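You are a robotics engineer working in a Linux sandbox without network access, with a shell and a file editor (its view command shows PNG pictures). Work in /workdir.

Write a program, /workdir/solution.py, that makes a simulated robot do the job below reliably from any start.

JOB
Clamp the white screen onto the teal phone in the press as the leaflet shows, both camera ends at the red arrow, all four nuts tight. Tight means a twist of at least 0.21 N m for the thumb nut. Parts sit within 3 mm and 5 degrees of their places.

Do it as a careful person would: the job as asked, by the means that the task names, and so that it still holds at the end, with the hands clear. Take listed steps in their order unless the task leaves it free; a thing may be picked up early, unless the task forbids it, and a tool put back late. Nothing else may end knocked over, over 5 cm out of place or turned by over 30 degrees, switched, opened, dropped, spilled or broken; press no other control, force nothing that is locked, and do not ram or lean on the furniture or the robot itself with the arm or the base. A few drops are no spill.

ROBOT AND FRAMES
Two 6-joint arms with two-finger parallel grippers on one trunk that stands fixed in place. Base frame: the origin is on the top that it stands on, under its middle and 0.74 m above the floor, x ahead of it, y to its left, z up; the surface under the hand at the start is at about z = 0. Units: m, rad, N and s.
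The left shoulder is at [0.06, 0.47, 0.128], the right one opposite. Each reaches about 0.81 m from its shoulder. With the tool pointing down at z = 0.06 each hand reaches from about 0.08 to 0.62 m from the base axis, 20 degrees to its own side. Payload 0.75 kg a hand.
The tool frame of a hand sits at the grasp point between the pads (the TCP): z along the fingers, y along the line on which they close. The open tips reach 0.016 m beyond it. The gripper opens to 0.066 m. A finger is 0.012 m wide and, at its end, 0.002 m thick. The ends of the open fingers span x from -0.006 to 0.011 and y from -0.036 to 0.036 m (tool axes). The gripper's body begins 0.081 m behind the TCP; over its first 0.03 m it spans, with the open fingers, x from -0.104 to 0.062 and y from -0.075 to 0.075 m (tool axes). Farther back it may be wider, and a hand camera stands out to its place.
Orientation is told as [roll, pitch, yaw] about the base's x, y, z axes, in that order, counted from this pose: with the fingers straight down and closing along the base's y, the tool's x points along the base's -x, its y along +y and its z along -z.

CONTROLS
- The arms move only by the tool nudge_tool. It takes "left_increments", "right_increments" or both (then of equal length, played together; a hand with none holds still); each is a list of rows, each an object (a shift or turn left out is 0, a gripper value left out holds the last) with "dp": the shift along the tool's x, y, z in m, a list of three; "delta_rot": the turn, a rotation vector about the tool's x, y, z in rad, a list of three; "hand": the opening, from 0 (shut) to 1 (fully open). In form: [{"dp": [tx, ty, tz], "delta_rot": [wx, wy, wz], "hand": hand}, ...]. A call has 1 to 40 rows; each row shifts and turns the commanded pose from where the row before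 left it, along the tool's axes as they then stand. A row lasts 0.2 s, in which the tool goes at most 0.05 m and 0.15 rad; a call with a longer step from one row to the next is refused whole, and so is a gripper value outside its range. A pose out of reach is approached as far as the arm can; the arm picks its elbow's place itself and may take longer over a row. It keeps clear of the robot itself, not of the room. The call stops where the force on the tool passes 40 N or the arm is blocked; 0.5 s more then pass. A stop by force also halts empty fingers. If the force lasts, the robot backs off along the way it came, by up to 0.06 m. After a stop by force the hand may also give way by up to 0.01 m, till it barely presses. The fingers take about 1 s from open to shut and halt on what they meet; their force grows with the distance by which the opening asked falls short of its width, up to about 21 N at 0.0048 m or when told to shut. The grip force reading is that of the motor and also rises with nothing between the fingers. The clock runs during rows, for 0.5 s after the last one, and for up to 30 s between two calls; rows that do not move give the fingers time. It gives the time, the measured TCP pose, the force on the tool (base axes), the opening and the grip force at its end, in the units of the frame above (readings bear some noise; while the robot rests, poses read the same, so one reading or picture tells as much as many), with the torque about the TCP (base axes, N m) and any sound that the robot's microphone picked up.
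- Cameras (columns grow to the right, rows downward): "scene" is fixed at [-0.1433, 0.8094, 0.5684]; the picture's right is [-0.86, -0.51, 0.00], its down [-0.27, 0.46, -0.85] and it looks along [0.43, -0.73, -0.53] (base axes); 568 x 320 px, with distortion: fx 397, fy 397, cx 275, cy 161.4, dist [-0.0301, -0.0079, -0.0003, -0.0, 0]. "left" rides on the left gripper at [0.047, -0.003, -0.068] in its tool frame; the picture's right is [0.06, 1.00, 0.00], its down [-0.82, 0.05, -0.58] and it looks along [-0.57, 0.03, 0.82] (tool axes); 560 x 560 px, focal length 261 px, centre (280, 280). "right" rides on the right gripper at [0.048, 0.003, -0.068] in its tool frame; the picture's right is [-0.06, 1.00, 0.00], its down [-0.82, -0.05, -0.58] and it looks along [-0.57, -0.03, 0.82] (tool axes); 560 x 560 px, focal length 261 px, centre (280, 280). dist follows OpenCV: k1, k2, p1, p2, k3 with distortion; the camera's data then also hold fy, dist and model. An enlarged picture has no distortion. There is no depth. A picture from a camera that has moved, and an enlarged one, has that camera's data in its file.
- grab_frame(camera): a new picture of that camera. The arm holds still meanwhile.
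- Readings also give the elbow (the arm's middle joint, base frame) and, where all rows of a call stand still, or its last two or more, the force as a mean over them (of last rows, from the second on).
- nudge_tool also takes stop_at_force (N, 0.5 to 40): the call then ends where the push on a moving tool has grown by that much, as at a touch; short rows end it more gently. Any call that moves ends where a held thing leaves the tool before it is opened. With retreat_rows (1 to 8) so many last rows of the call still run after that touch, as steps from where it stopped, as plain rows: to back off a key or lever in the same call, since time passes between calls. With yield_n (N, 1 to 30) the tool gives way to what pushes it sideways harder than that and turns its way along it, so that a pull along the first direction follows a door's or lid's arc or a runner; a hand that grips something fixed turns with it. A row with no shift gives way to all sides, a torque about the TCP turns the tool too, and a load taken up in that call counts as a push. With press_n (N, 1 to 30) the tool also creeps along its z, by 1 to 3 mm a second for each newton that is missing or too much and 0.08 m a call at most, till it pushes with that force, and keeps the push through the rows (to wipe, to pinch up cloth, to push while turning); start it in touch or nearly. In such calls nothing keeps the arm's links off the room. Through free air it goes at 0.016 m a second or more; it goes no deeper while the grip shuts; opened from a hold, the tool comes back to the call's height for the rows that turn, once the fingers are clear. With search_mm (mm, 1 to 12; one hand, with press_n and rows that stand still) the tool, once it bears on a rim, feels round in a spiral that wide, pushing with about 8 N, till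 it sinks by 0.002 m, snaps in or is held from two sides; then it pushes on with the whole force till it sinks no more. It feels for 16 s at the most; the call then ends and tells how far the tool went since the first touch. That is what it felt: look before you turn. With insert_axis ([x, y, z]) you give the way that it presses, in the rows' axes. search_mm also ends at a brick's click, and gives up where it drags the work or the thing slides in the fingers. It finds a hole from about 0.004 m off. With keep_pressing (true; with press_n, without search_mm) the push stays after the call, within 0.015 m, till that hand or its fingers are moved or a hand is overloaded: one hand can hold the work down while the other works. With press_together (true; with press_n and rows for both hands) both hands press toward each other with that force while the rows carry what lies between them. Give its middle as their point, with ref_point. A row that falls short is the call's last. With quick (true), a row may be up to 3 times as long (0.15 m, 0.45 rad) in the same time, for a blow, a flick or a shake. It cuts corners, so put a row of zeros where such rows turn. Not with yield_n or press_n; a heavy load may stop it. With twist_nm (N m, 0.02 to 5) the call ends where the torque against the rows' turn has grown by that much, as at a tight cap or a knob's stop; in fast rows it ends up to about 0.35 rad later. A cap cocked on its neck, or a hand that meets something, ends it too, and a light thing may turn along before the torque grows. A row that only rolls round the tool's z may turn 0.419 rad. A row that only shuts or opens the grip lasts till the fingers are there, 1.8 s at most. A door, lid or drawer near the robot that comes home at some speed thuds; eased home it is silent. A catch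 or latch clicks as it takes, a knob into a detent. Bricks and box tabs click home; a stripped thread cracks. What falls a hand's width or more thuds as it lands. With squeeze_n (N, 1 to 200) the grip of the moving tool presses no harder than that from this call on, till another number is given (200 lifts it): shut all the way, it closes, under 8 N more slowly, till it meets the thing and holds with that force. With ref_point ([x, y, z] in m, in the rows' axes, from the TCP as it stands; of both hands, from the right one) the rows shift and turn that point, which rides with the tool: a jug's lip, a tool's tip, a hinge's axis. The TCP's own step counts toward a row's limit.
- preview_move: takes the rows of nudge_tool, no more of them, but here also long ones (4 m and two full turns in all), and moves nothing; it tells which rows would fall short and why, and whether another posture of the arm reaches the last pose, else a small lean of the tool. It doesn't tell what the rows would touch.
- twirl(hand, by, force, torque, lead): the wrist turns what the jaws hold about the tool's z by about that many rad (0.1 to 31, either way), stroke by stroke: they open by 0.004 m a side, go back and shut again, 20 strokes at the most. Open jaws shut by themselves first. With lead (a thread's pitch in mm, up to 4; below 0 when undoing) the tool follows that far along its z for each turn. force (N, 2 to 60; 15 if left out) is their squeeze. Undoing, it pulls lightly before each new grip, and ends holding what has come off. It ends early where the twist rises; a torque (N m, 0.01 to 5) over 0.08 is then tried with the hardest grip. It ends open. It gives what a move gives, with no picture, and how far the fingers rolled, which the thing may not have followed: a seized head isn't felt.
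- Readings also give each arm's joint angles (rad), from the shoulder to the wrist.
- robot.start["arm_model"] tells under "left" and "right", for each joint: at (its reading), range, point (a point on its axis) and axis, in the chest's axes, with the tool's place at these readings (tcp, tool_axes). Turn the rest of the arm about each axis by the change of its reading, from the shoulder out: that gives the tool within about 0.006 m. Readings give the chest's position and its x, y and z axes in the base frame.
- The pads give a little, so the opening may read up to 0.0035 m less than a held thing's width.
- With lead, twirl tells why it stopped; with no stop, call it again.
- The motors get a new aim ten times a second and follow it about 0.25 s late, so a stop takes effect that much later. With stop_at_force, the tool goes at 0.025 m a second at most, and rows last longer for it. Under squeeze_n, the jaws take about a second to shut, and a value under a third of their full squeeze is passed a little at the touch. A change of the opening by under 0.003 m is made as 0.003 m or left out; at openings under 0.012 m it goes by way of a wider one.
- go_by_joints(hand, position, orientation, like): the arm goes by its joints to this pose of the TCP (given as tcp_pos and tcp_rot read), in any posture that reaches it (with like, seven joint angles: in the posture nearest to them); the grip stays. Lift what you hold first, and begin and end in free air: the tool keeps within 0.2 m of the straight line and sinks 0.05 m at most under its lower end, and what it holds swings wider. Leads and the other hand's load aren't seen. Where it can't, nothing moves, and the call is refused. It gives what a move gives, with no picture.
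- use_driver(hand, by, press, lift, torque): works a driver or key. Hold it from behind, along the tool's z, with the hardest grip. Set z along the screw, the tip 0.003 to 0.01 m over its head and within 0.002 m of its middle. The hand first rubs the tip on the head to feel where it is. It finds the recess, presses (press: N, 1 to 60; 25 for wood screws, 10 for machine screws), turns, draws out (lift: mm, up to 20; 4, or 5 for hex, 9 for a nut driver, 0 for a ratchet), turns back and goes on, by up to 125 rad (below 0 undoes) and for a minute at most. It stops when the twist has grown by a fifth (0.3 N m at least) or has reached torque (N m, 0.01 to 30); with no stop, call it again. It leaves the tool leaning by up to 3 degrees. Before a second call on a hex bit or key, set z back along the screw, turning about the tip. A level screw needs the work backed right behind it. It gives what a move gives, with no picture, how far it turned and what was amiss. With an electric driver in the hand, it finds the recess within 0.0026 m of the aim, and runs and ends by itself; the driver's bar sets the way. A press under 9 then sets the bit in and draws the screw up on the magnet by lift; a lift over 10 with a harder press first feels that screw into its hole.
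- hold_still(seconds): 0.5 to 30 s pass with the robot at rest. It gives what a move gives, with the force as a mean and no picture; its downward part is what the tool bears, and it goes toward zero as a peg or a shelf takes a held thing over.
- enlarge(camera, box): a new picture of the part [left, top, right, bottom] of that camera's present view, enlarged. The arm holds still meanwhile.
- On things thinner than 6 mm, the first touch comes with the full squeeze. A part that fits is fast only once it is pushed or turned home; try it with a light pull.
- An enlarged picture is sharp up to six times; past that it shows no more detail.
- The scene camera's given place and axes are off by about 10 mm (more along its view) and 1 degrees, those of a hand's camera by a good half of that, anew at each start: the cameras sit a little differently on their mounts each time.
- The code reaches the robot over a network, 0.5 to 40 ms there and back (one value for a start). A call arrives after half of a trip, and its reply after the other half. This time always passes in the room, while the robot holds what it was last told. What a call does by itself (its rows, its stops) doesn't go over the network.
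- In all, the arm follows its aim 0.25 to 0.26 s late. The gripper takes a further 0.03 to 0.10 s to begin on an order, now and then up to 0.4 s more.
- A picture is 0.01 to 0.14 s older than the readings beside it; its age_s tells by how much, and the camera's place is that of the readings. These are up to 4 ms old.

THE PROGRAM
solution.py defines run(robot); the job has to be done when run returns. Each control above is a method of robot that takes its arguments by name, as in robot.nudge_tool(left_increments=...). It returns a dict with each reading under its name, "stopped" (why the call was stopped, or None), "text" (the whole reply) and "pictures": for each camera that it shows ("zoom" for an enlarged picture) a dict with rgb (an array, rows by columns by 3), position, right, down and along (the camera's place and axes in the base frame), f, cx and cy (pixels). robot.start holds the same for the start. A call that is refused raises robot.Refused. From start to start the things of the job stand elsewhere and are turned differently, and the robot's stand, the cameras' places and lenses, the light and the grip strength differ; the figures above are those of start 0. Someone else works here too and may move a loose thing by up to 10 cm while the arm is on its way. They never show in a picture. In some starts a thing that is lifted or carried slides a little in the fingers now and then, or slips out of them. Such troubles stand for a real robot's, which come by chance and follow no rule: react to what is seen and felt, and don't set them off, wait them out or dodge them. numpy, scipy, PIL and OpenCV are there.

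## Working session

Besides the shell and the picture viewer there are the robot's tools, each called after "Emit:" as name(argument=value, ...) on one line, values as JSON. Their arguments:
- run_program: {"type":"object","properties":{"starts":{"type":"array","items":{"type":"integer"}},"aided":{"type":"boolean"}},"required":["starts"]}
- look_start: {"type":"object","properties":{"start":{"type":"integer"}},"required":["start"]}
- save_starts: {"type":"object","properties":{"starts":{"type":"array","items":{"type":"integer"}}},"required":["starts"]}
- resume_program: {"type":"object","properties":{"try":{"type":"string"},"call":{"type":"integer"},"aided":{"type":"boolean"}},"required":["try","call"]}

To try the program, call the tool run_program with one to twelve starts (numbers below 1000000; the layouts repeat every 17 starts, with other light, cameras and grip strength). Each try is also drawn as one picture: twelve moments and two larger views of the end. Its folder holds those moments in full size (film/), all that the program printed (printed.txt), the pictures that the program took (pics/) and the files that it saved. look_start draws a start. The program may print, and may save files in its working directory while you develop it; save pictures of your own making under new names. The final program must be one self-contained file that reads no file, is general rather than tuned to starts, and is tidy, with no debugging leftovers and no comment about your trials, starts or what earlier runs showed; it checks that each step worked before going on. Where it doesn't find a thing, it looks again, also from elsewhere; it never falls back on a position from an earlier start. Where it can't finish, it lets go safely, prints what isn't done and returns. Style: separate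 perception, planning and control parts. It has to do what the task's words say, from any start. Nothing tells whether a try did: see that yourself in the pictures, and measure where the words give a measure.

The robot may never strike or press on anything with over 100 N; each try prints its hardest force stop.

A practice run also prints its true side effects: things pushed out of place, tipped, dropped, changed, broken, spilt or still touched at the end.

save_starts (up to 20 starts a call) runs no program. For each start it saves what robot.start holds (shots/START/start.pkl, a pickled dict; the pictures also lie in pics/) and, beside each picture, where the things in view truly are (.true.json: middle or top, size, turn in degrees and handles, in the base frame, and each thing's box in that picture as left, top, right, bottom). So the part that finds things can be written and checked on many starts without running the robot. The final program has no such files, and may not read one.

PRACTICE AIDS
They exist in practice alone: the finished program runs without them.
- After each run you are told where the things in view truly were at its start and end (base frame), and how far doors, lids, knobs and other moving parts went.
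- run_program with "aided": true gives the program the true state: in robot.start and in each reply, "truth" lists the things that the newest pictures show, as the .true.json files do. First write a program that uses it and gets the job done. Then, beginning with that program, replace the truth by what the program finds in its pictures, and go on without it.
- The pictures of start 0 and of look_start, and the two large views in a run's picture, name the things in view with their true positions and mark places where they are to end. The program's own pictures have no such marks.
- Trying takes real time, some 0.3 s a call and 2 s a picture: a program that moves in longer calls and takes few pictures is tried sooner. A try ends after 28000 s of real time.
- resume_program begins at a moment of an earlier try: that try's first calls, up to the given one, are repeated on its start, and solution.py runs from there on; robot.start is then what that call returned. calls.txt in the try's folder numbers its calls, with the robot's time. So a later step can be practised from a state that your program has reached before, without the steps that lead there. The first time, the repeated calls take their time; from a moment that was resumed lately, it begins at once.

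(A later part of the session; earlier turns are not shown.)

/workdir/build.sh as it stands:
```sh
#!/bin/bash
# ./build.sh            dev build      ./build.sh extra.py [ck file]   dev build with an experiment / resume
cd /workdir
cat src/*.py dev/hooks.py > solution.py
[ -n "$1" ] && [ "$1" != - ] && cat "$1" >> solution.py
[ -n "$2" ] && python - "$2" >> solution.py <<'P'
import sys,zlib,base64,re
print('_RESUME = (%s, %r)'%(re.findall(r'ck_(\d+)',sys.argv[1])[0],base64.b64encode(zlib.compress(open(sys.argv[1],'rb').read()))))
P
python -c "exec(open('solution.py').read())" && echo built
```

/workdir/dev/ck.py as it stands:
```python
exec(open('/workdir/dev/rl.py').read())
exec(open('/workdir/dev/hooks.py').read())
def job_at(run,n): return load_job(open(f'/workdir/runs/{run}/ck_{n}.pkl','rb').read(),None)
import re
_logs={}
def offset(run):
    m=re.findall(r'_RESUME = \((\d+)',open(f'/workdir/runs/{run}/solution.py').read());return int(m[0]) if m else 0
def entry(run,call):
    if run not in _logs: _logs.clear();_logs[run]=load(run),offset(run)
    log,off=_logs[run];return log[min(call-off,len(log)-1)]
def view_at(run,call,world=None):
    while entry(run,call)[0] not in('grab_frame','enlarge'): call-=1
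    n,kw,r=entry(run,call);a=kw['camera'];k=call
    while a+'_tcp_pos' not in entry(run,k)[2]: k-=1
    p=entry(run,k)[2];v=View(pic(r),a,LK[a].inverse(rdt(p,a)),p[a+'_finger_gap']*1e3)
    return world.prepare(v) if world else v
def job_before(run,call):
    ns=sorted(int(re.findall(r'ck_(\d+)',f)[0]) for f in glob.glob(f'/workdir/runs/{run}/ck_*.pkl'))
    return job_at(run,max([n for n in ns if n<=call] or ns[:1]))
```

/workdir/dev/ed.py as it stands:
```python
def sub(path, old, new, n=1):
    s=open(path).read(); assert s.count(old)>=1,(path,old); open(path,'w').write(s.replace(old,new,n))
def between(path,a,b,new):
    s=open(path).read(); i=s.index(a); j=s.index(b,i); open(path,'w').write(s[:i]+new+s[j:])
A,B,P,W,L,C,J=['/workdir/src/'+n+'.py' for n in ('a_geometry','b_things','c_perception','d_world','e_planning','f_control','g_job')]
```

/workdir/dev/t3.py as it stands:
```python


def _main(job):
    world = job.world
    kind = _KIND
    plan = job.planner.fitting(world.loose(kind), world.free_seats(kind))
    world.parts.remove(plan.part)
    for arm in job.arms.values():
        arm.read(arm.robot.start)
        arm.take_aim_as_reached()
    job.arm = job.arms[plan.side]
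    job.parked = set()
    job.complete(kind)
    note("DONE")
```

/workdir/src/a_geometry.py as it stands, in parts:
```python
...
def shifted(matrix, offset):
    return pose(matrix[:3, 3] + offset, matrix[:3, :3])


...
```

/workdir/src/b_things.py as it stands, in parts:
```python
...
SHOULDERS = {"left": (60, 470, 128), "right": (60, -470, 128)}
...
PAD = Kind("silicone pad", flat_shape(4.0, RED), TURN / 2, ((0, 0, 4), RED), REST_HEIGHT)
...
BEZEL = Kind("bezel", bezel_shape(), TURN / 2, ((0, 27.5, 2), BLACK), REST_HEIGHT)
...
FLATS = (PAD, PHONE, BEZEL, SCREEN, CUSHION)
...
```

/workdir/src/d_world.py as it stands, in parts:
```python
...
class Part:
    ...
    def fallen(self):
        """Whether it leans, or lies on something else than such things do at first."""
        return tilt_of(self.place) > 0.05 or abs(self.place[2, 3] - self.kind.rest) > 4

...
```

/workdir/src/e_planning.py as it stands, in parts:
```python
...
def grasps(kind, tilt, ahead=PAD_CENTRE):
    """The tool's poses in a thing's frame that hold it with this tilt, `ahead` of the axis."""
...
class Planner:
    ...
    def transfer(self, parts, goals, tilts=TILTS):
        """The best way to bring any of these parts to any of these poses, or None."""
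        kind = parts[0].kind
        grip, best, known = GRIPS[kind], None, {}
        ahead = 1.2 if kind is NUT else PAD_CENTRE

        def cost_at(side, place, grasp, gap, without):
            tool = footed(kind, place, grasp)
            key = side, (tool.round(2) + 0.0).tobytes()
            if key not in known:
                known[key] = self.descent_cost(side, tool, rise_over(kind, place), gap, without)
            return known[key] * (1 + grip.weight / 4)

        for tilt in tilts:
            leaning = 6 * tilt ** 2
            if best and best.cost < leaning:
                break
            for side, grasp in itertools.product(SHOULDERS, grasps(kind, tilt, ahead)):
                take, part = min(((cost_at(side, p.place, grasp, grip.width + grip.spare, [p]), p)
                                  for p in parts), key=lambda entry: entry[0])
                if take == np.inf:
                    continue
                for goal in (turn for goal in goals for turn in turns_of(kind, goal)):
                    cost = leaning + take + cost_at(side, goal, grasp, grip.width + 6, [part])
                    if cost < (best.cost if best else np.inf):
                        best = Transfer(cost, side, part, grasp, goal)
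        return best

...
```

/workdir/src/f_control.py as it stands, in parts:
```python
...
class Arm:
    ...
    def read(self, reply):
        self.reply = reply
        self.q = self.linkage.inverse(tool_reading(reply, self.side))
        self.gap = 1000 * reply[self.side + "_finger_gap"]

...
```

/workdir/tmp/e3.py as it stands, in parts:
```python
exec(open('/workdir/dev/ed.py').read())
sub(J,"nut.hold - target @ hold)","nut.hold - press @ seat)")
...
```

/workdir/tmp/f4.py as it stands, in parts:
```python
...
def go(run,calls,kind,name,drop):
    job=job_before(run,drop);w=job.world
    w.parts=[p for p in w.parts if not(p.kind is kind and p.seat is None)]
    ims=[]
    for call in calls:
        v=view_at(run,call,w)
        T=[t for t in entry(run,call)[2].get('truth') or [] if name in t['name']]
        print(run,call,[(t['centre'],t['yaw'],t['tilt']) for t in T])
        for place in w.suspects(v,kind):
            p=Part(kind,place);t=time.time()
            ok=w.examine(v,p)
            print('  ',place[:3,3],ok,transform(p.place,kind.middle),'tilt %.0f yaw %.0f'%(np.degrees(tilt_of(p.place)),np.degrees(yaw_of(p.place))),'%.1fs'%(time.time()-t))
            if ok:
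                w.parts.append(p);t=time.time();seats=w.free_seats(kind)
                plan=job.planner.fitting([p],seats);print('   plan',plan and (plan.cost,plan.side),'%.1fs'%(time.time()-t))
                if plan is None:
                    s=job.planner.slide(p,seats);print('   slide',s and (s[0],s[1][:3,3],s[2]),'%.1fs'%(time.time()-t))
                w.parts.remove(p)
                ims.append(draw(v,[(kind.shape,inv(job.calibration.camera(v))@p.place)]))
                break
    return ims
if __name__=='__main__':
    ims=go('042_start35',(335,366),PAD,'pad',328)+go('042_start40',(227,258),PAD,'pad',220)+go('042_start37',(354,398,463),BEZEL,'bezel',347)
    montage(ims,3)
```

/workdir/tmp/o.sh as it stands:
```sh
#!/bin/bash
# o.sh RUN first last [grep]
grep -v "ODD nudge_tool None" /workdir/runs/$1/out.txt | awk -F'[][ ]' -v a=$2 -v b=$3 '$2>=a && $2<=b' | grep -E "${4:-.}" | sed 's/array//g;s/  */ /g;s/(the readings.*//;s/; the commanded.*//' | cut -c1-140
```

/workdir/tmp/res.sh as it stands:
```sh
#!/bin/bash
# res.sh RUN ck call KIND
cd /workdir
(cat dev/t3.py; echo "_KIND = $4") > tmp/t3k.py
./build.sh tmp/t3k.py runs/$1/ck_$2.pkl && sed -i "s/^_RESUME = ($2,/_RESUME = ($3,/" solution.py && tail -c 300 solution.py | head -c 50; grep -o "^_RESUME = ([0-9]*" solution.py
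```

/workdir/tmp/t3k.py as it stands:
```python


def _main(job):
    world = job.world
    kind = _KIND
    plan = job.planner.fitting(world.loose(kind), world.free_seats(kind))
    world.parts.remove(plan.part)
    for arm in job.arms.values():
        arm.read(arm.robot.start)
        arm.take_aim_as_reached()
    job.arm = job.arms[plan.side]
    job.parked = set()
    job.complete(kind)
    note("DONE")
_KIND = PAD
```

View /workdir/tmp/a.png

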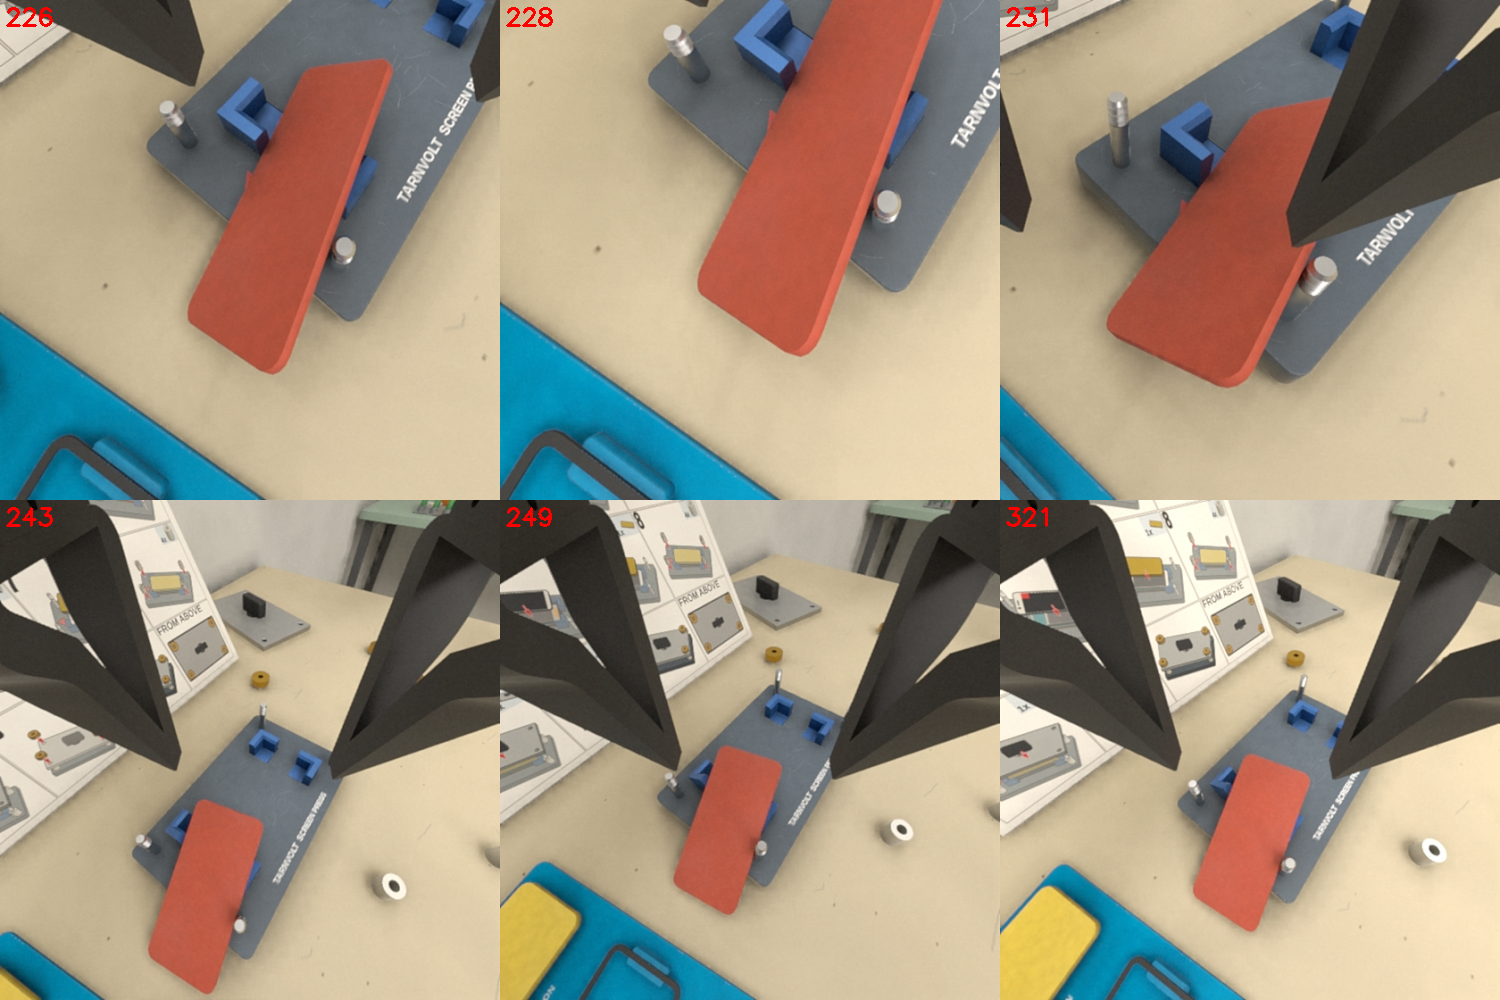

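```bash
cd /workdir; python - <<'E'
exec(open('dev/ed.py').read())
sub(L,'''        for tilt in tilts:
            leaning = 6 * tilt ** 2
            if best and best.cost < leaning:
                break
            for side, grasp in itertools.product(SHOULDERS, grasps(kind, tilt, ahead)):
''','''        offsets = (0, 14, -14, 28, -28) if kind in FLATS and parts[0].fallen() else (0,)
        for offset, tilt in itertools.product(offsets, tilts):
            leaning = 6 * tilt ** 2 + abs(offset) / 10
            if best and best.cost < leaning:
                continue
            for side, grasp in itertools.product(SHOULDERS, grasps(kind, tilt, ahead)):
                grasp = shifted(grasp, (offset, 0, 0))
''')
E
cat > tmp/f5.py <<'E'
__name__='x'
exec(open('/workdir/tmp/f4.py').read().replace("plan and (plan.cost,plan.side)","plan and (plan.cost,plan.side,plan.grasp[:3,3],plan.seat is not None)"))
go('042_start35',(335,366),PAD,'pad',328)+go('042_start40',(227,258),PAD,'pad',220)+go('042_start37',(354,),BEZEL,'bezel',347)
import shutil;shutil.copy('/workdir/runs/042_start40/ck_203.pkl','/workdir/runs/047_start40/ck_203.pkl')
go('047_start40',(249,302),PAD,'pad',220)
E
python tmp/f5.py 2>&1 | grep -v "DOUBT\|FOUND" | grep -v "False \["
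```

```text
042_start35 335 [([0.288, 0.063, 0.035], -87.0, 42)]
   [297.35  66.08   0.  ] True [284.64  62.96  35.41] tilt 43 yaw 93 0.8s
   plan (np.float64(3.1652763357478695), 'left', array([12.93,  0.  , 11.79]), True) 11.9s
042_start35 366 [([0.288, 0.063, 0.035], -87.0, 42)]
   [293.68  73.42  14.  ] True [285.19  62.1   36.73] tilt 42 yaw 93 0.8s
   plan (np.float64(3.160658705385658), 'left', array([12.93,  0.  , 11.79]), True) 12.5s
042_start40 227 [([0.351, 0.044, 0.038], -76.0, 40)]
   [352.42  77.09  14.  ] True [349.05  45.09  37.04] tilt 40 yaw 105 0.8s
   plan None 5.1s
   slide ('left', array([354.69,  87.67,  42.13]), array([-19.32,   5.18,   0.  ])) 28.9s
042_start40 258 [([0.351, 0.044, 0.038], -76.0, 40)]
   [337.73  77.09  14.  ] True [347.74  44.5   44.26] tilt 41 yaw 105 0.6s
   plan (np.float64(8.396521033438525), 'left', array([31.82, -0.  , 12.53]), True) 14.5s
042_start37 354 [([0.338, 0.029, 0.013], -55.0, 18)]
   [313.9   61.31   0.  ] True [334.79  25.01  11.17] tilt 18 yaw 124 0.9s
   plan None 6.1s
   slide ('left', array([302.89,  73.08,  24.63]), array([ 9.06, 33.81,  0.  ])) 29.4s
047_start40 249 [([0.354, 0.054, 0.032], -75.0, 27)]
   [345.07  77.09  14.  ] True [351.09  55.52  32.27] tilt 29 yaw 105 0.8s
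   plan (np.float64(5.193461063942033), 'left', array([-15.41,   0.  ,  12.54]), True) 17.6s
047_start40 302 [([0.354, 0.054, 0.032], -75.0, 27)]
   [348.75  77.09   0.  ] True [351.42  55.04  32.29] tilt 29 yaw 105 0.8s
   plan (np.float64(5.5474881756115275), 'left', array([-15.41,   0.  ,  12.54]), True) 17.9s
```

```bash
cd /workdir; tmp/res.sh 042_start40 203 220 PAD
```

```text
built
F/KHychwnIx4C6wFk9AQy9KJyAg+/F1glak0kqMHTutC2DtgXk_RESUME = (220
```

Emit:
resume_program(try="042_start40", call=220, aided=true)

```text
start 40: the program ran to its end; ended at 485 s after 62 calls; force stops 0; side effects: none; picture: runs/048_start40/film.png
truly, at the start (base frame, m): press base middle [0.365, -0.03, 0.028], turned -90.0 degrees; silicone pad middle [0.244, 0.199, 0.013], turned -79.0 degrees; teal phone body middle [0.217, 0.347, 0.014], turned -79.0 degrees; screen bezel middle [0.331, 0.216, 0.012], turned -79.0 degrees; white touch screen middle [0.303, 0.363, 0.012], turned -79.0 degrees; yellow cushion middle [0.417, 0.232, 0.014], turned -79.0 degrees; corner block middle [0.369, -0.178, 0.012], turned -174.0 degrees; spacer sleeve middle [0.231, -0.034, 0.011], turned -8.0 degrees; corner block middle [0.397, -0.31, 0.012], turned 63.0 degrees; spacer sleeve middle [0.217, -0.261, 0.011], turned -137.0 degrees; corner block middle [0.269, -0.276, 0.012], turned -28.0 degrees; spacer sleeve middle [0.109, -0.189, 0.011], turned -20.0 degrees; corner block middle [0.415, -0.382, 0.012], turned -171.0 degrees; spacer sleeve middle [0.149, -0.119, 0.011], turned 13.0 degrees; pressure plate middle [0.589, -0.363, 0.02], turned 163.0 degrees; thumb nut middle [0.467, -0.201, 0.008], turned 62.0 degrees
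truly, at the end (base frame, m): press base middle [0.365, -0.03, 0.028], turned -90.0 degrees; silicone pad middle [0.365, -0.03, 0.02], turned 90.0 degrees; teal phone body middle [0.217, 0.347, 0.014], turned -79.0 degrees; screen bezel middle [0.331, 0.216, 0.012], turned -79.0 degrees; white touch screen middle [0.303, 0.363, 0.012], turned -79.0 degrees; yellow cushion middle [0.417, 0.232, 0.014], turned -79.0 degrees; corner block middle [0.34, -0.088, 0.024], turned 180.0 degrees; spacer sleeve middle [0.231, -0.034, 0.011], turned -8.0 degrees; corner block middle [0.34, 0.028, 0.024], turned 89.0 degrees; spacer sleeve middle [0.217, -0.261, 0.011], turned -137.0 degrees; corner block middle [0.391, 0.028, 0.024], turned 0.0 degrees; spacer sleeve middle [0.109, -0.189, 0.011], turned -20.0 degrees; corner block middle [0.391, -0.088, 0.024], turned -90.0 degrees; spacer sleeve middle [0.149, -0.119, 0.011], turned 13.0 degrees; pressure plate middle [0.589, -0.363, 0.02], turned 163.0 degrees; thumb nut middle [0.467, -0.201, 0.008], turned 62.0 degrees
Trying again: no arm can bring a silicone pad to its seat.
```

```bash
cd /workdir; rm -rf src_048; cp -r src src_048; ./build.sh dev/t2.py; grep -c "^_RESUME = (" solution.py; python dev/final.py tmp/final.py
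```

```text
built
0
2901 lines; over 100: 1 ; over 105: 0
```

Emit:
run_program(starts=[35,38,52,53,55,56], aided=true)

```text
start 35: the program ran to its end; ended at 1372 s after 663 calls; force stops 0; side effects: none; picture: runs/049_start35/film.png
truly, at the start (base frame, m): press base middle [0.295, -0.046, 0.028], turned 107.0 degrees; silicone pad middle [0.222, 0.226, 0.013], turned -97.0 degrees; teal phone body middle [0.24, 0.375, 0.014], turned -97.0 degrees; screen bezel middle [0.309, 0.215, 0.012], turned -97.0 degrees; white touch screen middle [0.328, 0.364, 0.012], turned -97.0 degrees; yellow cushion middle [0.396, 0.204, 0.014], turned -97.0 degrees; corner block middle [0.524, -0.48, 0.012], turned -55.0 degrees; spacer sleeve middle [0.181, -0.388, 0.011], turned 82.0 degrees; corner block middle [0.134, -0.023, 0.012], turned -109.0 degrees; spacer sleeve middle [0.434, -0.097, 0.011], turned -72.0 degrees; corner block middle [0.374, -0.345, 0.012], turned -140.0 degrees; spacer sleeve middle [0.113, -0.135, 0.011], turned 120.0 degrees; corner block middle [0.377, -0.444, 0.012], turned -166.0 degrees; spacer sleeve middle [0.085, -0.089, 0.011], turned -34.0 degrees; pressure plate middle [0.47, -0.29, 0.02], turned -90.0 degrees; thumb nut middle [0.299, -0.238, 0.008], turned -53.0 degrees
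truly, at the end (base frame, m): press base middle [0.295, -0.046, 0.028], turned 107.0 degrees; teal phone body middle [0.295, -0.046, 0.025], turned 107.0 degrees; screen bezel middle [0.295, -0.046, 0.029], turned -73.0 degrees; white touch screen middle [0.37, 0.316, 0.009], turned -117.0 degrees; yellow cushion middle [0.397, 0.204, 0.014], turned -97.0 degrees; corner block middle [0.303, 0.017, 0.024], turned 17.0 degrees; spacer sleeve middle [0.181, -0.388, 0.011], turned 82.0 degrees; corner block middle [0.254, 0.002, 0.024], turned 107.0 degrees; spacer sleeve middle [0.434, -0.097, 0.011], turned -72.0 degrees; corner block middle [0.337, -0.095, 0.024], turned -73.0 degrees; spacer sleeve middle [0.113, -0.135, 0.011], turned 120.0 degrees; corner block middle [0.288, -0.11, 0.024], turned -163.0 degrees; spacer sleeve middle [0.085, -0.089, 0.011], turned -34.0 degrees; pressure plate middle [0.47, -0.29, 0.02], turned -90.0 degrees; thumb nut middle [0.299, -0.238, 0.008], turned -53.0 degrees; thumb nut middle [0.372, -0.198, 0.008], turned -140.0 degrees
Trying again: injected drop.
Trying again: injected drop.
Trying again: no arm can bring a screen to its seat.
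Trying again: no arm can bring a screen to its seat.
Trying again: no arm can bring a screen to its seat.
Trying again: no arm can bring a screen to its seat.
Trying again: no arm can bring a screen to its seat.
Trying again: no arm can bring a screen to its seat.
<run_path>.Trouble: no arm can bring a screen to its seat

start 38: the program ran to its end; ended at 2277 s after 1618 calls; force stops 0; side effects: none; picture: runs/049_start38/film.png
truly, at the start (base frame, m): press base middle [0.392, -0.068, 0.028], turned -90.0 degrees; silicone pad middle [0.246, 0.187, 0.013], turned -72.0 degrees; teal phone body middle [0.199, 0.329, 0.014], turned -72.0 degrees; screen bezel middle [0.33, 0.214, 0.012], turned -72.0 degrees; white touch screen middle [0.282, 0.357, 0.012], turned -72.0 degrees; yellow cushion middle [0.413, 0.242, 0.014], turned -72.0 degrees; corner block middle [0.324, -0.223, 0.012], turned -76.0 degrees; spacer sleeve middle [0.255, -0.037, 0.011], turned 167.0 degrees; corner block middle [0.274, -0.14, 0.012], turned 147.0 degrees; spacer sleeve middle [0.274, 0.053, 0.011], turned -44.0 degrees; corner block middle [0.367, -0.315, 0.012], turned -164.0 degrees; corner block middle [0.273, -0.206, 0.012], turned -7.0 degrees; spacer sleeve middle [0.38, -0.248, 0.011], turned -65.0 degrees; pressure plate middle [0.47, -0.29, 0.02], turned -90.0 degrees; thumb nut middle [0.283, -0.091, 0.008], turned 99.0 degrees; thumb nut middle [0.221, -0.227, 0.008], turned -109.0 degrees
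truly, at the end (base frame, m): press base middle [0.383, -0.033, 0.028], turned -82.0 degrees; pressure plate middle [0.382, -0.034, 0.059], turned -82.0 degrees; thumb nut middle [0.35, -0.125, 0.057], turned 101.0 degrees; thumb nut middle [0.325, 0.045, 0.057], turned 65.0 degrees; thumb nut middle [0.416, 0.059, 0.057], turned 64.0 degrees; thumb nut middle [0.441, -0.111, 0.057], turned 160.0 degrees; phone parts rest middle [0.302, 0.284, 0.006], turned -72.0 degrees
Trying again: injected drop.
Trying again: injected drop.
Trying again: no arm can bring a bezel to its seat.
Trying again: no arm can bring a bezel to its seat.
Trying again: injected drop.
Trying again: injected drop.
Trying again: stopped in row 6 (left hand): the held thing left the tool; the commanded pose is now the measured one.
Trying again: stopped in row 7 (left hand): the held thing left the tool; the commanded pose is now the measured one.

start 52: the program ran to its end; ended at 2326 s after 1617 calls; force stops 0; side effects: none; picture: runs/049_start52/film.png
truly, at the start (base frame, m): press base middle [0.295, -0.046, 0.028], turned 107.0 degrees; silicone pad middle [0.222, 0.226, 0.013], turned -97.0 degrees; teal phone body middle [0.24, 0.375, 0.014], turned -97.0 degrees; screen bezel middle [0.309, 0.215, 0.012], turned -97.0 degrees; white touch screen middle [0.328, 0.364, 0.012], turned -97.0 degrees; yellow cushion middle [0.396, 0.204, 0.014], turned -97.0 degrees; corner block middle [0.524, -0.48, 0.012], turned -55.0 degrees; spacer sleeve middle [0.181, -0.388, 0.011], turned 82.0 degrees; corner block middle [0.134, -0.023, 0.012], turned -109.0 degrees; spacer sleeve middle [0.434, -0.097, 0.011], turned -72.0 degrees; corner block middle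 [0.374, -0.345, 0.012], turned -140.0 degrees; spacer sleeve middle [0.113, -0.135, 0.011], turned 120.0 degrees; corner block middle [0.377, -0.444, 0.012], turned -166.0 degrees; spacer sleeve middle [0.085, -0.089, 0.011], turned -34.0 degrees; pressure plate middle [0.47, -0.29, 0.02], turned -90.0 degrees; thumb nut middle [0.299, -0.238, 0.008], turned -53.0 degrees
truly, at the end (base frame, m): press base middle [0.295, -0.047, 0.028], turned 107.0 degrees; pressure plate middle [0.295, -0.048, 0.059], turned -73.0 degrees; thumb nut middle [0.364, -0.116, 0.057], turned -60.0 degrees; thumb nut middle [0.226, 0.021, 0.057], turned -129.0 degrees; thumb nut middle [0.314, 0.048, 0.057], turned 171.0 degrees; thumb nut middle [0.276, -0.143, 0.057], turned -145.0 degrees; phone parts rest middle [0.314, 0.29, 0.006], turned -97.0 degrees
Trying again: injected drop.
Trying again: no arm can bring a corner block to its seat.
Trying again: injected drop.
Trying again: no arm can bring a cushion to its seat.
Trying again: no arm can bring a cushion to its seat.
Trying again: injected drop.
Trying again: the right arm has no clear way.
Trying again: injected drop.

start 53: the program ran to its end; ended at 2202 s after 1469 calls; force stops 0; side effects: none; picture: runs/049_start53/film.png
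truly, at the start (base frame, m): press base middle [0.365, -0.02, 0.028], turned -90.0 degrees; silicone pad middle [0.211, 0.208, 0.013], turned -93.0 degrees; teal phone body middle [0.218, 0.357, 0.014], turned -93.0 degrees; screen bezel middle [0.299, 0.203, 0.012], turned -93.0 degrees; white touch screen middle [0.306, 0.353, 0.012], turned -93.0 degrees; yellow cushion middle [0.387, 0.199, 0.014], turned -93.0 degrees; corner block middle [0.477, -0.011, 0.012], turned -9.0 degrees; corner block middle [0.232, -0.017, 0.012], turned -152.0 degrees; spacer sleeve middle [0.242, 0.057, 0.011], turned 7.0 degrees; corner block middle [0.165, -0.067, 0.012], turned -104.0 degrees; spacer sleeve middle [0.265, -0.396, 0.011], turned 160.0 degrees; corner block middle [0.196, -0.197, 0.012], turned 12.0 degrees; spacer sleeve middle [0.394, -0.452, 0.011], turned -56.0 degrees; pressure plate middle [0.455, -0.275, 0.02], turned -87.0 degrees; thumb nut middle [0.24, -0.07, 0.008], turned -76.0 degrees; thumb nut middle [0.288, -0.263, 0.008], turned 139.0 degrees
truly, at the end (base frame, m): press base middle [0.364, -0.021, 0.028], turned -90.0 degrees; spacer sleeve middle [0.319, 0.066, 0.029], turned 17.0 degrees; pressure plate middle [0.363, -0.02, 0.059], turned -90.0 degrees; thumb nut middle [0.409, -0.107, 0.057], turned -81.0 degrees; thumb nut middle [0.317, -0.106, 0.057], turned 178.0 degrees; thumb nut middle [0.318, 0.066, 0.057], turned 150.0 degrees; thumb nut middle [0.41, 0.065, 0.057], turned -150.0 degrees; phone parts rest middle [0.298, 0.278, 0.006], turned -93.0 degrees
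Trying again: injected drop.
Trying again: the left arm cannot lift its hand.
Trying again: stopped in row 8 (left hand): the held thing left the tool; the commanded pose is now the measured one.
Trying again: injected drop.
Trying again: injected drop.
Trying again: the nut sits askew in the fingers.
Trying again: injected drop.

start 55: the program ran to its end; ended at 2415 s after 1818 calls; force stops 0; side effects: none; picture: runs/049_start55/film.png
truly, at the start (base frame, m): press base middle [0.392, -0.068, 0.028], turned -90.0 degrees; silicone pad middle [0.246, 0.187, 0.013], turned -72.0 degrees; teal phone body middle [0.199, 0.329, 0.014], turned -72.0 degrees; screen bezel middle [0.33, 0.214, 0.012], turned -72.0 degrees; white touch screen middle [0.282, 0.357, 0.012], turned -72.0 degrees; yellow cushion middle [0.413, 0.242, 0.014], turned -72.0 degrees; corner block middle [0.324, -0.223, 0.012], turned -76.0 degrees; spacer sleeve middle [0.255, -0.037, 0.011], turned 167.0 degrees; corner block middle [0.274, -0.14, 0.012], turned 147.0 degrees; spacer sleeve middle [0.274, 0.053, 0.011], turned -44.0 degrees; corner block middle [0.367, -0.315, 0.012], turned -164.0 degrees; spacer sleeve middle [0.445, -0.428, 0.011], turned 164.0 degrees; corner block middle [0.273, -0.206, 0.012], turned -7.0 degrees; spacer sleeve middle [0.38, -0.248, 0.011], turned -65.0 degrees; pressure plate middle [0.47, -0.29, 0.02], turned -90.0 degrees; thumb nut middle [0.283, -0.091, 0.008], turned 99.0 degrees
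truly, at the end (base frame, m): press base middle [0.382, -0.026, 0.028], turned -82.0 degrees; pressure plate middle [0.381, -0.027, 0.059], turned -82.0 degrees; thumb nut middle [0.324, 0.052, 0.057], turned 175.0 degrees; thumb nut middle [0.348, -0.118, 0.057], turned -103.0 degrees; thumb nut middle [0.439, -0.105, 0.057], turned -87.0 degrees; thumb nut middle [0.415, 0.065, 0.057], turned -156.0 degrees; phone parts rest middle [0.302, 0.284, 0.006], turned -72.0 degrees
Trying again: injected drop.
Trying again: injected drop.
Trying again: the cushion is not in its seat.
Trying again: the cushion is not in its seat.
Trying again: the cushion is not in its seat.
Trying again: the cushion is not in its seat.
Trying again: the cushion is not in its seat.
Trying again: the cushion is not in its seat.
Trying again: injected drop.
Trying again: injected drop.

start 56: the program ran to its end; ended at 1213 s after 600 calls; force stops 0; side effects: none; picture: runs/049_start56/film.png
truly, at the start (base frame, m): press base middle [0.256, -0.012, 0.028], turned -165.0 degrees; silicone pad middle [0.286, 0.18, 0.013], turned -84.0 degrees; teal phone body middle [0.271, 0.329, 0.014], turned -84.0 degrees; screen bezel middle [0.373, 0.188, 0.012], turned -84.0 degrees; white touch screen middle [0.359, 0.337, 0.012], turned -84.0 degrees; yellow cushion middle [0.461, 0.197, 0.014], turned -84.0 degrees; corner block middle [0.243, -0.341, 0.012], turned 142.0 degrees; spacer sleeve middle [0.177, -0.265, 0.011], turned 175.0 degrees; corner block middle [0.113, -0.216, 0.012], turned 76.0 degrees; spacer sleeve middle [0.48, 0.07, 0.011], turned -4.0 degrees; corner block middle [0.273, -0.256, 0.012], turned 102.0 degrees; spacer sleeve middle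 [0.251, -0.168, 0.011], turned -73.0 degrees; corner block middle [0.448, -0.151, 0.012], turned -82.0 degrees; spacer sleeve middle [0.337, -0.463, 0.011], turned 159.0 degrees; pressure plate middle [0.511, -0.38, 0.02], turned -3.0 degrees; thumb nut middle [0.409, -0.024, 0.008], turned 145.0 degrees
truly, at the end (base frame, m): press base middle [0.257, 0.001, 0.028], turned -158.0 degrees; silicone pad middle [0.256, 0.0, 0.02], turned 22.0 degrees; teal phone body middle [0.256, 0.0, 0.026], turned -158.0 degrees; screen bezel middle [0.282, 0.008, 0.029], turned -123.0 degrees; white touch screen middle [0.359, 0.337, 0.012], turned -84.0 degrees; yellow cushion middle [0.461, 0.197, 0.014], turned -84.0 degrees; corner block middle [0.212, -0.045, 0.024], turned -158.0 degrees; spacer sleeve middle [0.177, -0.265, 0.011], turned 175.0 degrees; corner block middle [0.301, 0.046, 0.024], turned 22.0 degrees; spacer sleeve middle [0.48, 0.07, 0.011], turned -4.0 degrees; corner block middle [0.193, 0.002, 0.024], turned 112.0 degrees; spacer sleeve middle [0.251, -0.168, 0.011], turned -73.0 degrees; corner block middle [0.32, -0.001, 0.024], turned -68.0 degrees; spacer sleeve middle [0.337, -0.463, 0.011], turned 159.0 degrees; pressure plate middle [0.511, -0.38, 0.02], turned -3.0 degrees; thumb nut middle [0.409, -0.024, 0.008], turned 145.0 degrees
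Trying again: injected drop.
Trying again: injected drop.
Trying again: no arm can bring a phone to its seat.
Trying again: as the phone is held, the fingers do not fit into the press.
Trying again: no arm can bring a bezel to its seat.
Trying again: no arm can bring a bezel to its seat.
Trying again: no arm can bring a bezel to its seat.
Trying again: no arm can bring a bezel to its seat.
Trying again: no arm can bring a bezel to its seat.
Trying again: no arm can bring a bezel to its seat.
Trying again: no arm can bring a bezel to its seat.
<run_path>.Trouble: no arm can bring a bezel to its seat
```

```bash
cd /workdir; grep -n INJECTED runs/049_start35/out.txt | cut -c1-120; tmp/o.sh 049_start35 385 670 | cut -c1-130 | head -80
```

```text
9:[86 164s] INJECTED corner block 1.0 [334.67 -96.77  66.04] in press frame [-60.13 -26.22  66.04]
228:[490 1004s] INJECTED screen 0.13 [344.95 318.71  75.46] in press frame [ 334.86 -157.04   75.46]
[386 868s] hold [ 1.18 0.03 -0.43 0.39 -0.28 -0.26] gap 57.3 
[388 869s] press [ 0.02 -0.3 0.18 -0.01 -0.01 0.03]
[391 872s] press [-0.1 -0.13 0.03 -0.01 0.02 -0.01]
[393 873s] hold [ 1.32 -0.04 -0.62 0.25 -0.34 0.06] gap 57.3 
[393 873s] ready [-0.65 2.1 25.38 -0.07 0.25 -0.34] [ 0.89 -0.08 12.41]
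[396 876s] above [-0.25 0.38 20.36 0.58 0.24 -0.15]
[397 878s] down [ 0.46 -1.77 8.55 -0.14 -0.16 -0.06]
[400 882s] checkpoint
[402 882s] RESULT silicone pad sup 0.95 col 1.00 seen 0.78 [ 0.38 -0.23 9.47 -8.57 -1.94 0.12]
[405 886s] RESULT silicone pad sup 0.97 col 1.00 seen 0.83 [ 0.45 -1.36 11.16 -5.86 -2.35 0.37]
[406 892s] PUSH [321.89 -82.81 37.41] 15.91
[409 901s] pushed [ -1.99 0.66 -16. -0.2 0.46 0.26]
[413 905s] RESULT silicone pad sup 0.96 col 1.00 seen 0.73 [ 0.46 -0.02 0.48 -0.01 -0.05 -0.05]
[413 905s] checkpoint
[413 905s] PLAN phone left cost 1.05 tilt 12 seat [292.39 -47.26]
[417 917s] change [-0.72 -1.07 0. ] [ 0. 0. -2.23]
[420 920s] change [-0.69 -1.2 -1.45] [ 0. 0. -2.36]
[422 923s] take phone at [237.35 376.5 9.55] err [ 0.56 0.31 0.66 -0.04 -0.05 -0.23]
[426 928s] hold [-0.25 -0.37 -0.54 -0.89 0.48 0.17] gap 57.7 
[427 934s] arrived [ 0.91 2.24 -11.87 1.62 -0.02 0.18] bend 0.9
[429 935s] hold [ 0.02 -0.04 -0.04 0.38 -0.07 0.05] gap 57.7 
[431 936s] press [-0.33 -0.16 0.07 -0.04 0.11 0.01]
[434 938s] press [-0.2 0.08 0.28 -0.02 0. -0.04]
[436 939s] hold [ 0. -0.02 0. 0.09 -0.02 0.03] gap 57.7 
[436 939s] ready [-0.9 -0.26 25.9 0.14 0.46 -0.35] [ 2.92 -0.43 11.96]
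[439 943s] above [-0.12 0.79 16.89 0.29 0.11 0.2 ]
[440 944s] down [-0.13 -0.84 5.59 -0.06 -0.1 0.02]
[443 948s] checkpoint
[445 949s] RESULT phone sup 0.86 col 1.00 seen 0.87 [-0.39 -0.6 -0.7 -0.46 1.47 -0.08]
[445 949s] checkpoint
[445 949s] PLAN bezel left cost 0.88 tilt 12 seat [292.15 -47.24]
[448 953s] change [-0.58 0.17 0. ] [0. 0. 1.23]
[451 956s] change [-0.4 0.62 -1.34] [ 0. -0. 1.18]
[453 959s] take bezel at [305.61 213.77 9.66] err [ 0.69 0.13 -0.09 -0.12 0.08 0.04]
[457 963s] hold [ 1.8 -0.83 -0.4 -3.54 -0.11 0.61] gap 57.3 SLID
[458 966s] arrived [-0.97 0.05 -5.25 0.9 -0.13 -0.43] bend 0.86
[460 967s] hold [-0.64 0.88 -0.22 3.83 -0.19 -0.84] gap 57.3 
[462 968s] press [0.15 0.05 0.07 0.08 0.01 0.01]
[465 970s] press [-0.14 -0.31 -0.02 -0.08 -0.07 -0.04]
[467 971s] hold [-0.63 0. 0.32 -0.09 0.18 -0. ] gap 57.3 
[467 971s] ready [-0.19 0.1 17.12 0.54 0.17 0.34] [ 2.51 0.05 11.72]
[468 973s] above [ 0.24 0.91 10.15 -0. 0.25 -0.26]
[469 974s] down [ 0.69 0.05 6.63 0.01 -0.22 0.16]
[472 977s] checkpoint
[474 978s] RESULT bezel sup 0.87 col 0.92 seen 0.77 [-0.13 0.09 -0.17 -0.53 -0.02 0.15]
[474 978s] checkpoint
[474 978s] PLAN screen left cost 1.02 tilt 12 seat [292.1 -47.36]
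[477 985s] change [-0.55 -2.2 0. ] [ 0. 0. -0.23]
[480 989s] change [-0.89 -2.18 -1.57] [0. 0. 0.03]
[482 991s] take screen at [324.56 364.52 9.43] err [ 0.81 0.79 -0.02 0.01 -0.04 0.16]
[486 996s] hold [ 0.17 -0.02 -0.28 -0.52 0.77 -0.14] gap 57.3 
[490 1004s] INJECTED screen 0.13 [344.95 318.71 75.46] in press frame [ 334.86 -157.04 75.46]
[490 1004s] TROUBLE injected drop
[497 1014s] search screen [346.93 317.94]
[497 1014s] NEW screen [347.09 314.52 11. ]
[499 1015s] DOUBT screen None
[499 1015s] FOUND sup 0.79 col 0.96 seen 1.00 (([347.52, 315.36, 1.24]), ([ 0.05, -0.17, 0.98]))
[499 1015s] SLIDE ('left', ([382.35, 344.97, 22.76]), ([20., 0., 0.]))
[502 1038s] DOUBT screen sup 0.60 col 1.00 seen 0.81
[502 1038s] FOUND sup 0.60 col 1.00 seen 0.81 (([346.91, 315.23, 2.43]), ([ 0.04, -0.16, 0.99]))
[506 1047s] slide [0. 0. 0.] [-0.38 0.35 0.68]
[507 1048s] slide [5. 0. 0.] [-0.59 0.9 1.36]
[508 1049s] slide [10. 0. 0.] [-1.3 1.08 2.07]
[509 1050s] slide [15. 0. 0.] [-1.6 1.05 2.88]
[510 1051s] slide [20. 0. 0.] [-0.53 0.59 3.74]
[514 1057s] check press [ 0.13 -0.15 0. 0. 0. -0.21] [(([295., -46., 28.]), 107.0, 0, [0.0, 0.056])]
[514 1057s] TROUBLE no arm can bring a screen to its seat
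[520 1062s] check press [0.21 0.26 0. 0. 0. 0.09] [(([295., -46., 28.]), 107.0, 0, [0.0, 0.056])]
[523 1066s] search screen [367.18 314.68]
[523 1066s] NEW screen [346.2 316.2 11. ]
[525 1068s] DOUBT screen sup 0.54 col 0.78 seen 1.00
[525 1068s] FOUND sup 0.84 col 0.93 seen 1.00 (([349.05, 315.43, 0.94]), ([ 0.03, -0.21, 0.98]))
[525 1068s] SLIDE ('left', ([384.09, 344.8 , 22.72]), ([20., 0., 0.]))
[528 1089s] DOUBT screen sup 0.66 col 0.91 seen 0.82
[528 1089s] FOUND sup 0.66 col 0.91 seen 0.82 (([348.83, 314.67, 2.51]), ([ 0.01, -0.23, 0.97]))
[532 1099s] slide [0. 0. 0.] [-0.39 0.93 1.34]
[533 1100s] slide [5. 0. 0.] [-0.39 1.3 1.62]
[534 1101s] slide [10. 0. 0.] [-0.29 1.06 2.23]
[535 1102s] slide [15. 0. 0.] [0.51 1.31 2.94]
[536 1102s] slide [20. 0. 0.] [0.58 0.83 3.41]
```

```bash
cd /workdir && ls && cat build.sh && wc -l src/*.py && ls runs | tail -30
```

```text
build.sh
dev
pics
runs
shots
solution.py
src
src_023
src_027
src_029
src_030
src_035
src_038
src_039
src_040
src_042
src_048
src_mid
start0
tmp
#!/bin/bash
# ./build.sh            dev build      ./build.sh extra.py [ck file]   dev build with an experiment / resume
cd /workdir
cat src/*.py dev/hooks.py > solution.py
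[ -n "$1" ] && [ "$1" != - ] && cat "$1" >> solution.py
[ -n "$2" ] && python - "$2" >> solution.py <<'P'
import sys,zlib,base64,re
print('_RESUME = (%s, %r)'%(re.findall(r'ck_(\d+)',sys.argv[1])[0],base64.b64encode(zlib.compress(open(sys.argv[1],'rb').read()))))
P
python -c "exec(open('solution.py').read())" && echo built
   168 src/a_geometry.py
   453 src/b_things.py
   416 src/c_perception.py
   403 src/d_world.py
   530 src/e_planning.py
   207 src/f_control.py
   763 src/g_job.py
  2940 total
039_start19
039_start20
039_start21
039_start30
039_start33
040_start23
040_start25
040_start26
040_start28
040_start31
040_start50
041_start23
042_start35
042_start36
042_start37
042_start38
042_start40
042_start42
043_start23
044_start23
045_start37
046_start42
047_start40
048_start40
049_start35
049_start38
049_start52
049_start53
049_start55
049_start56
```

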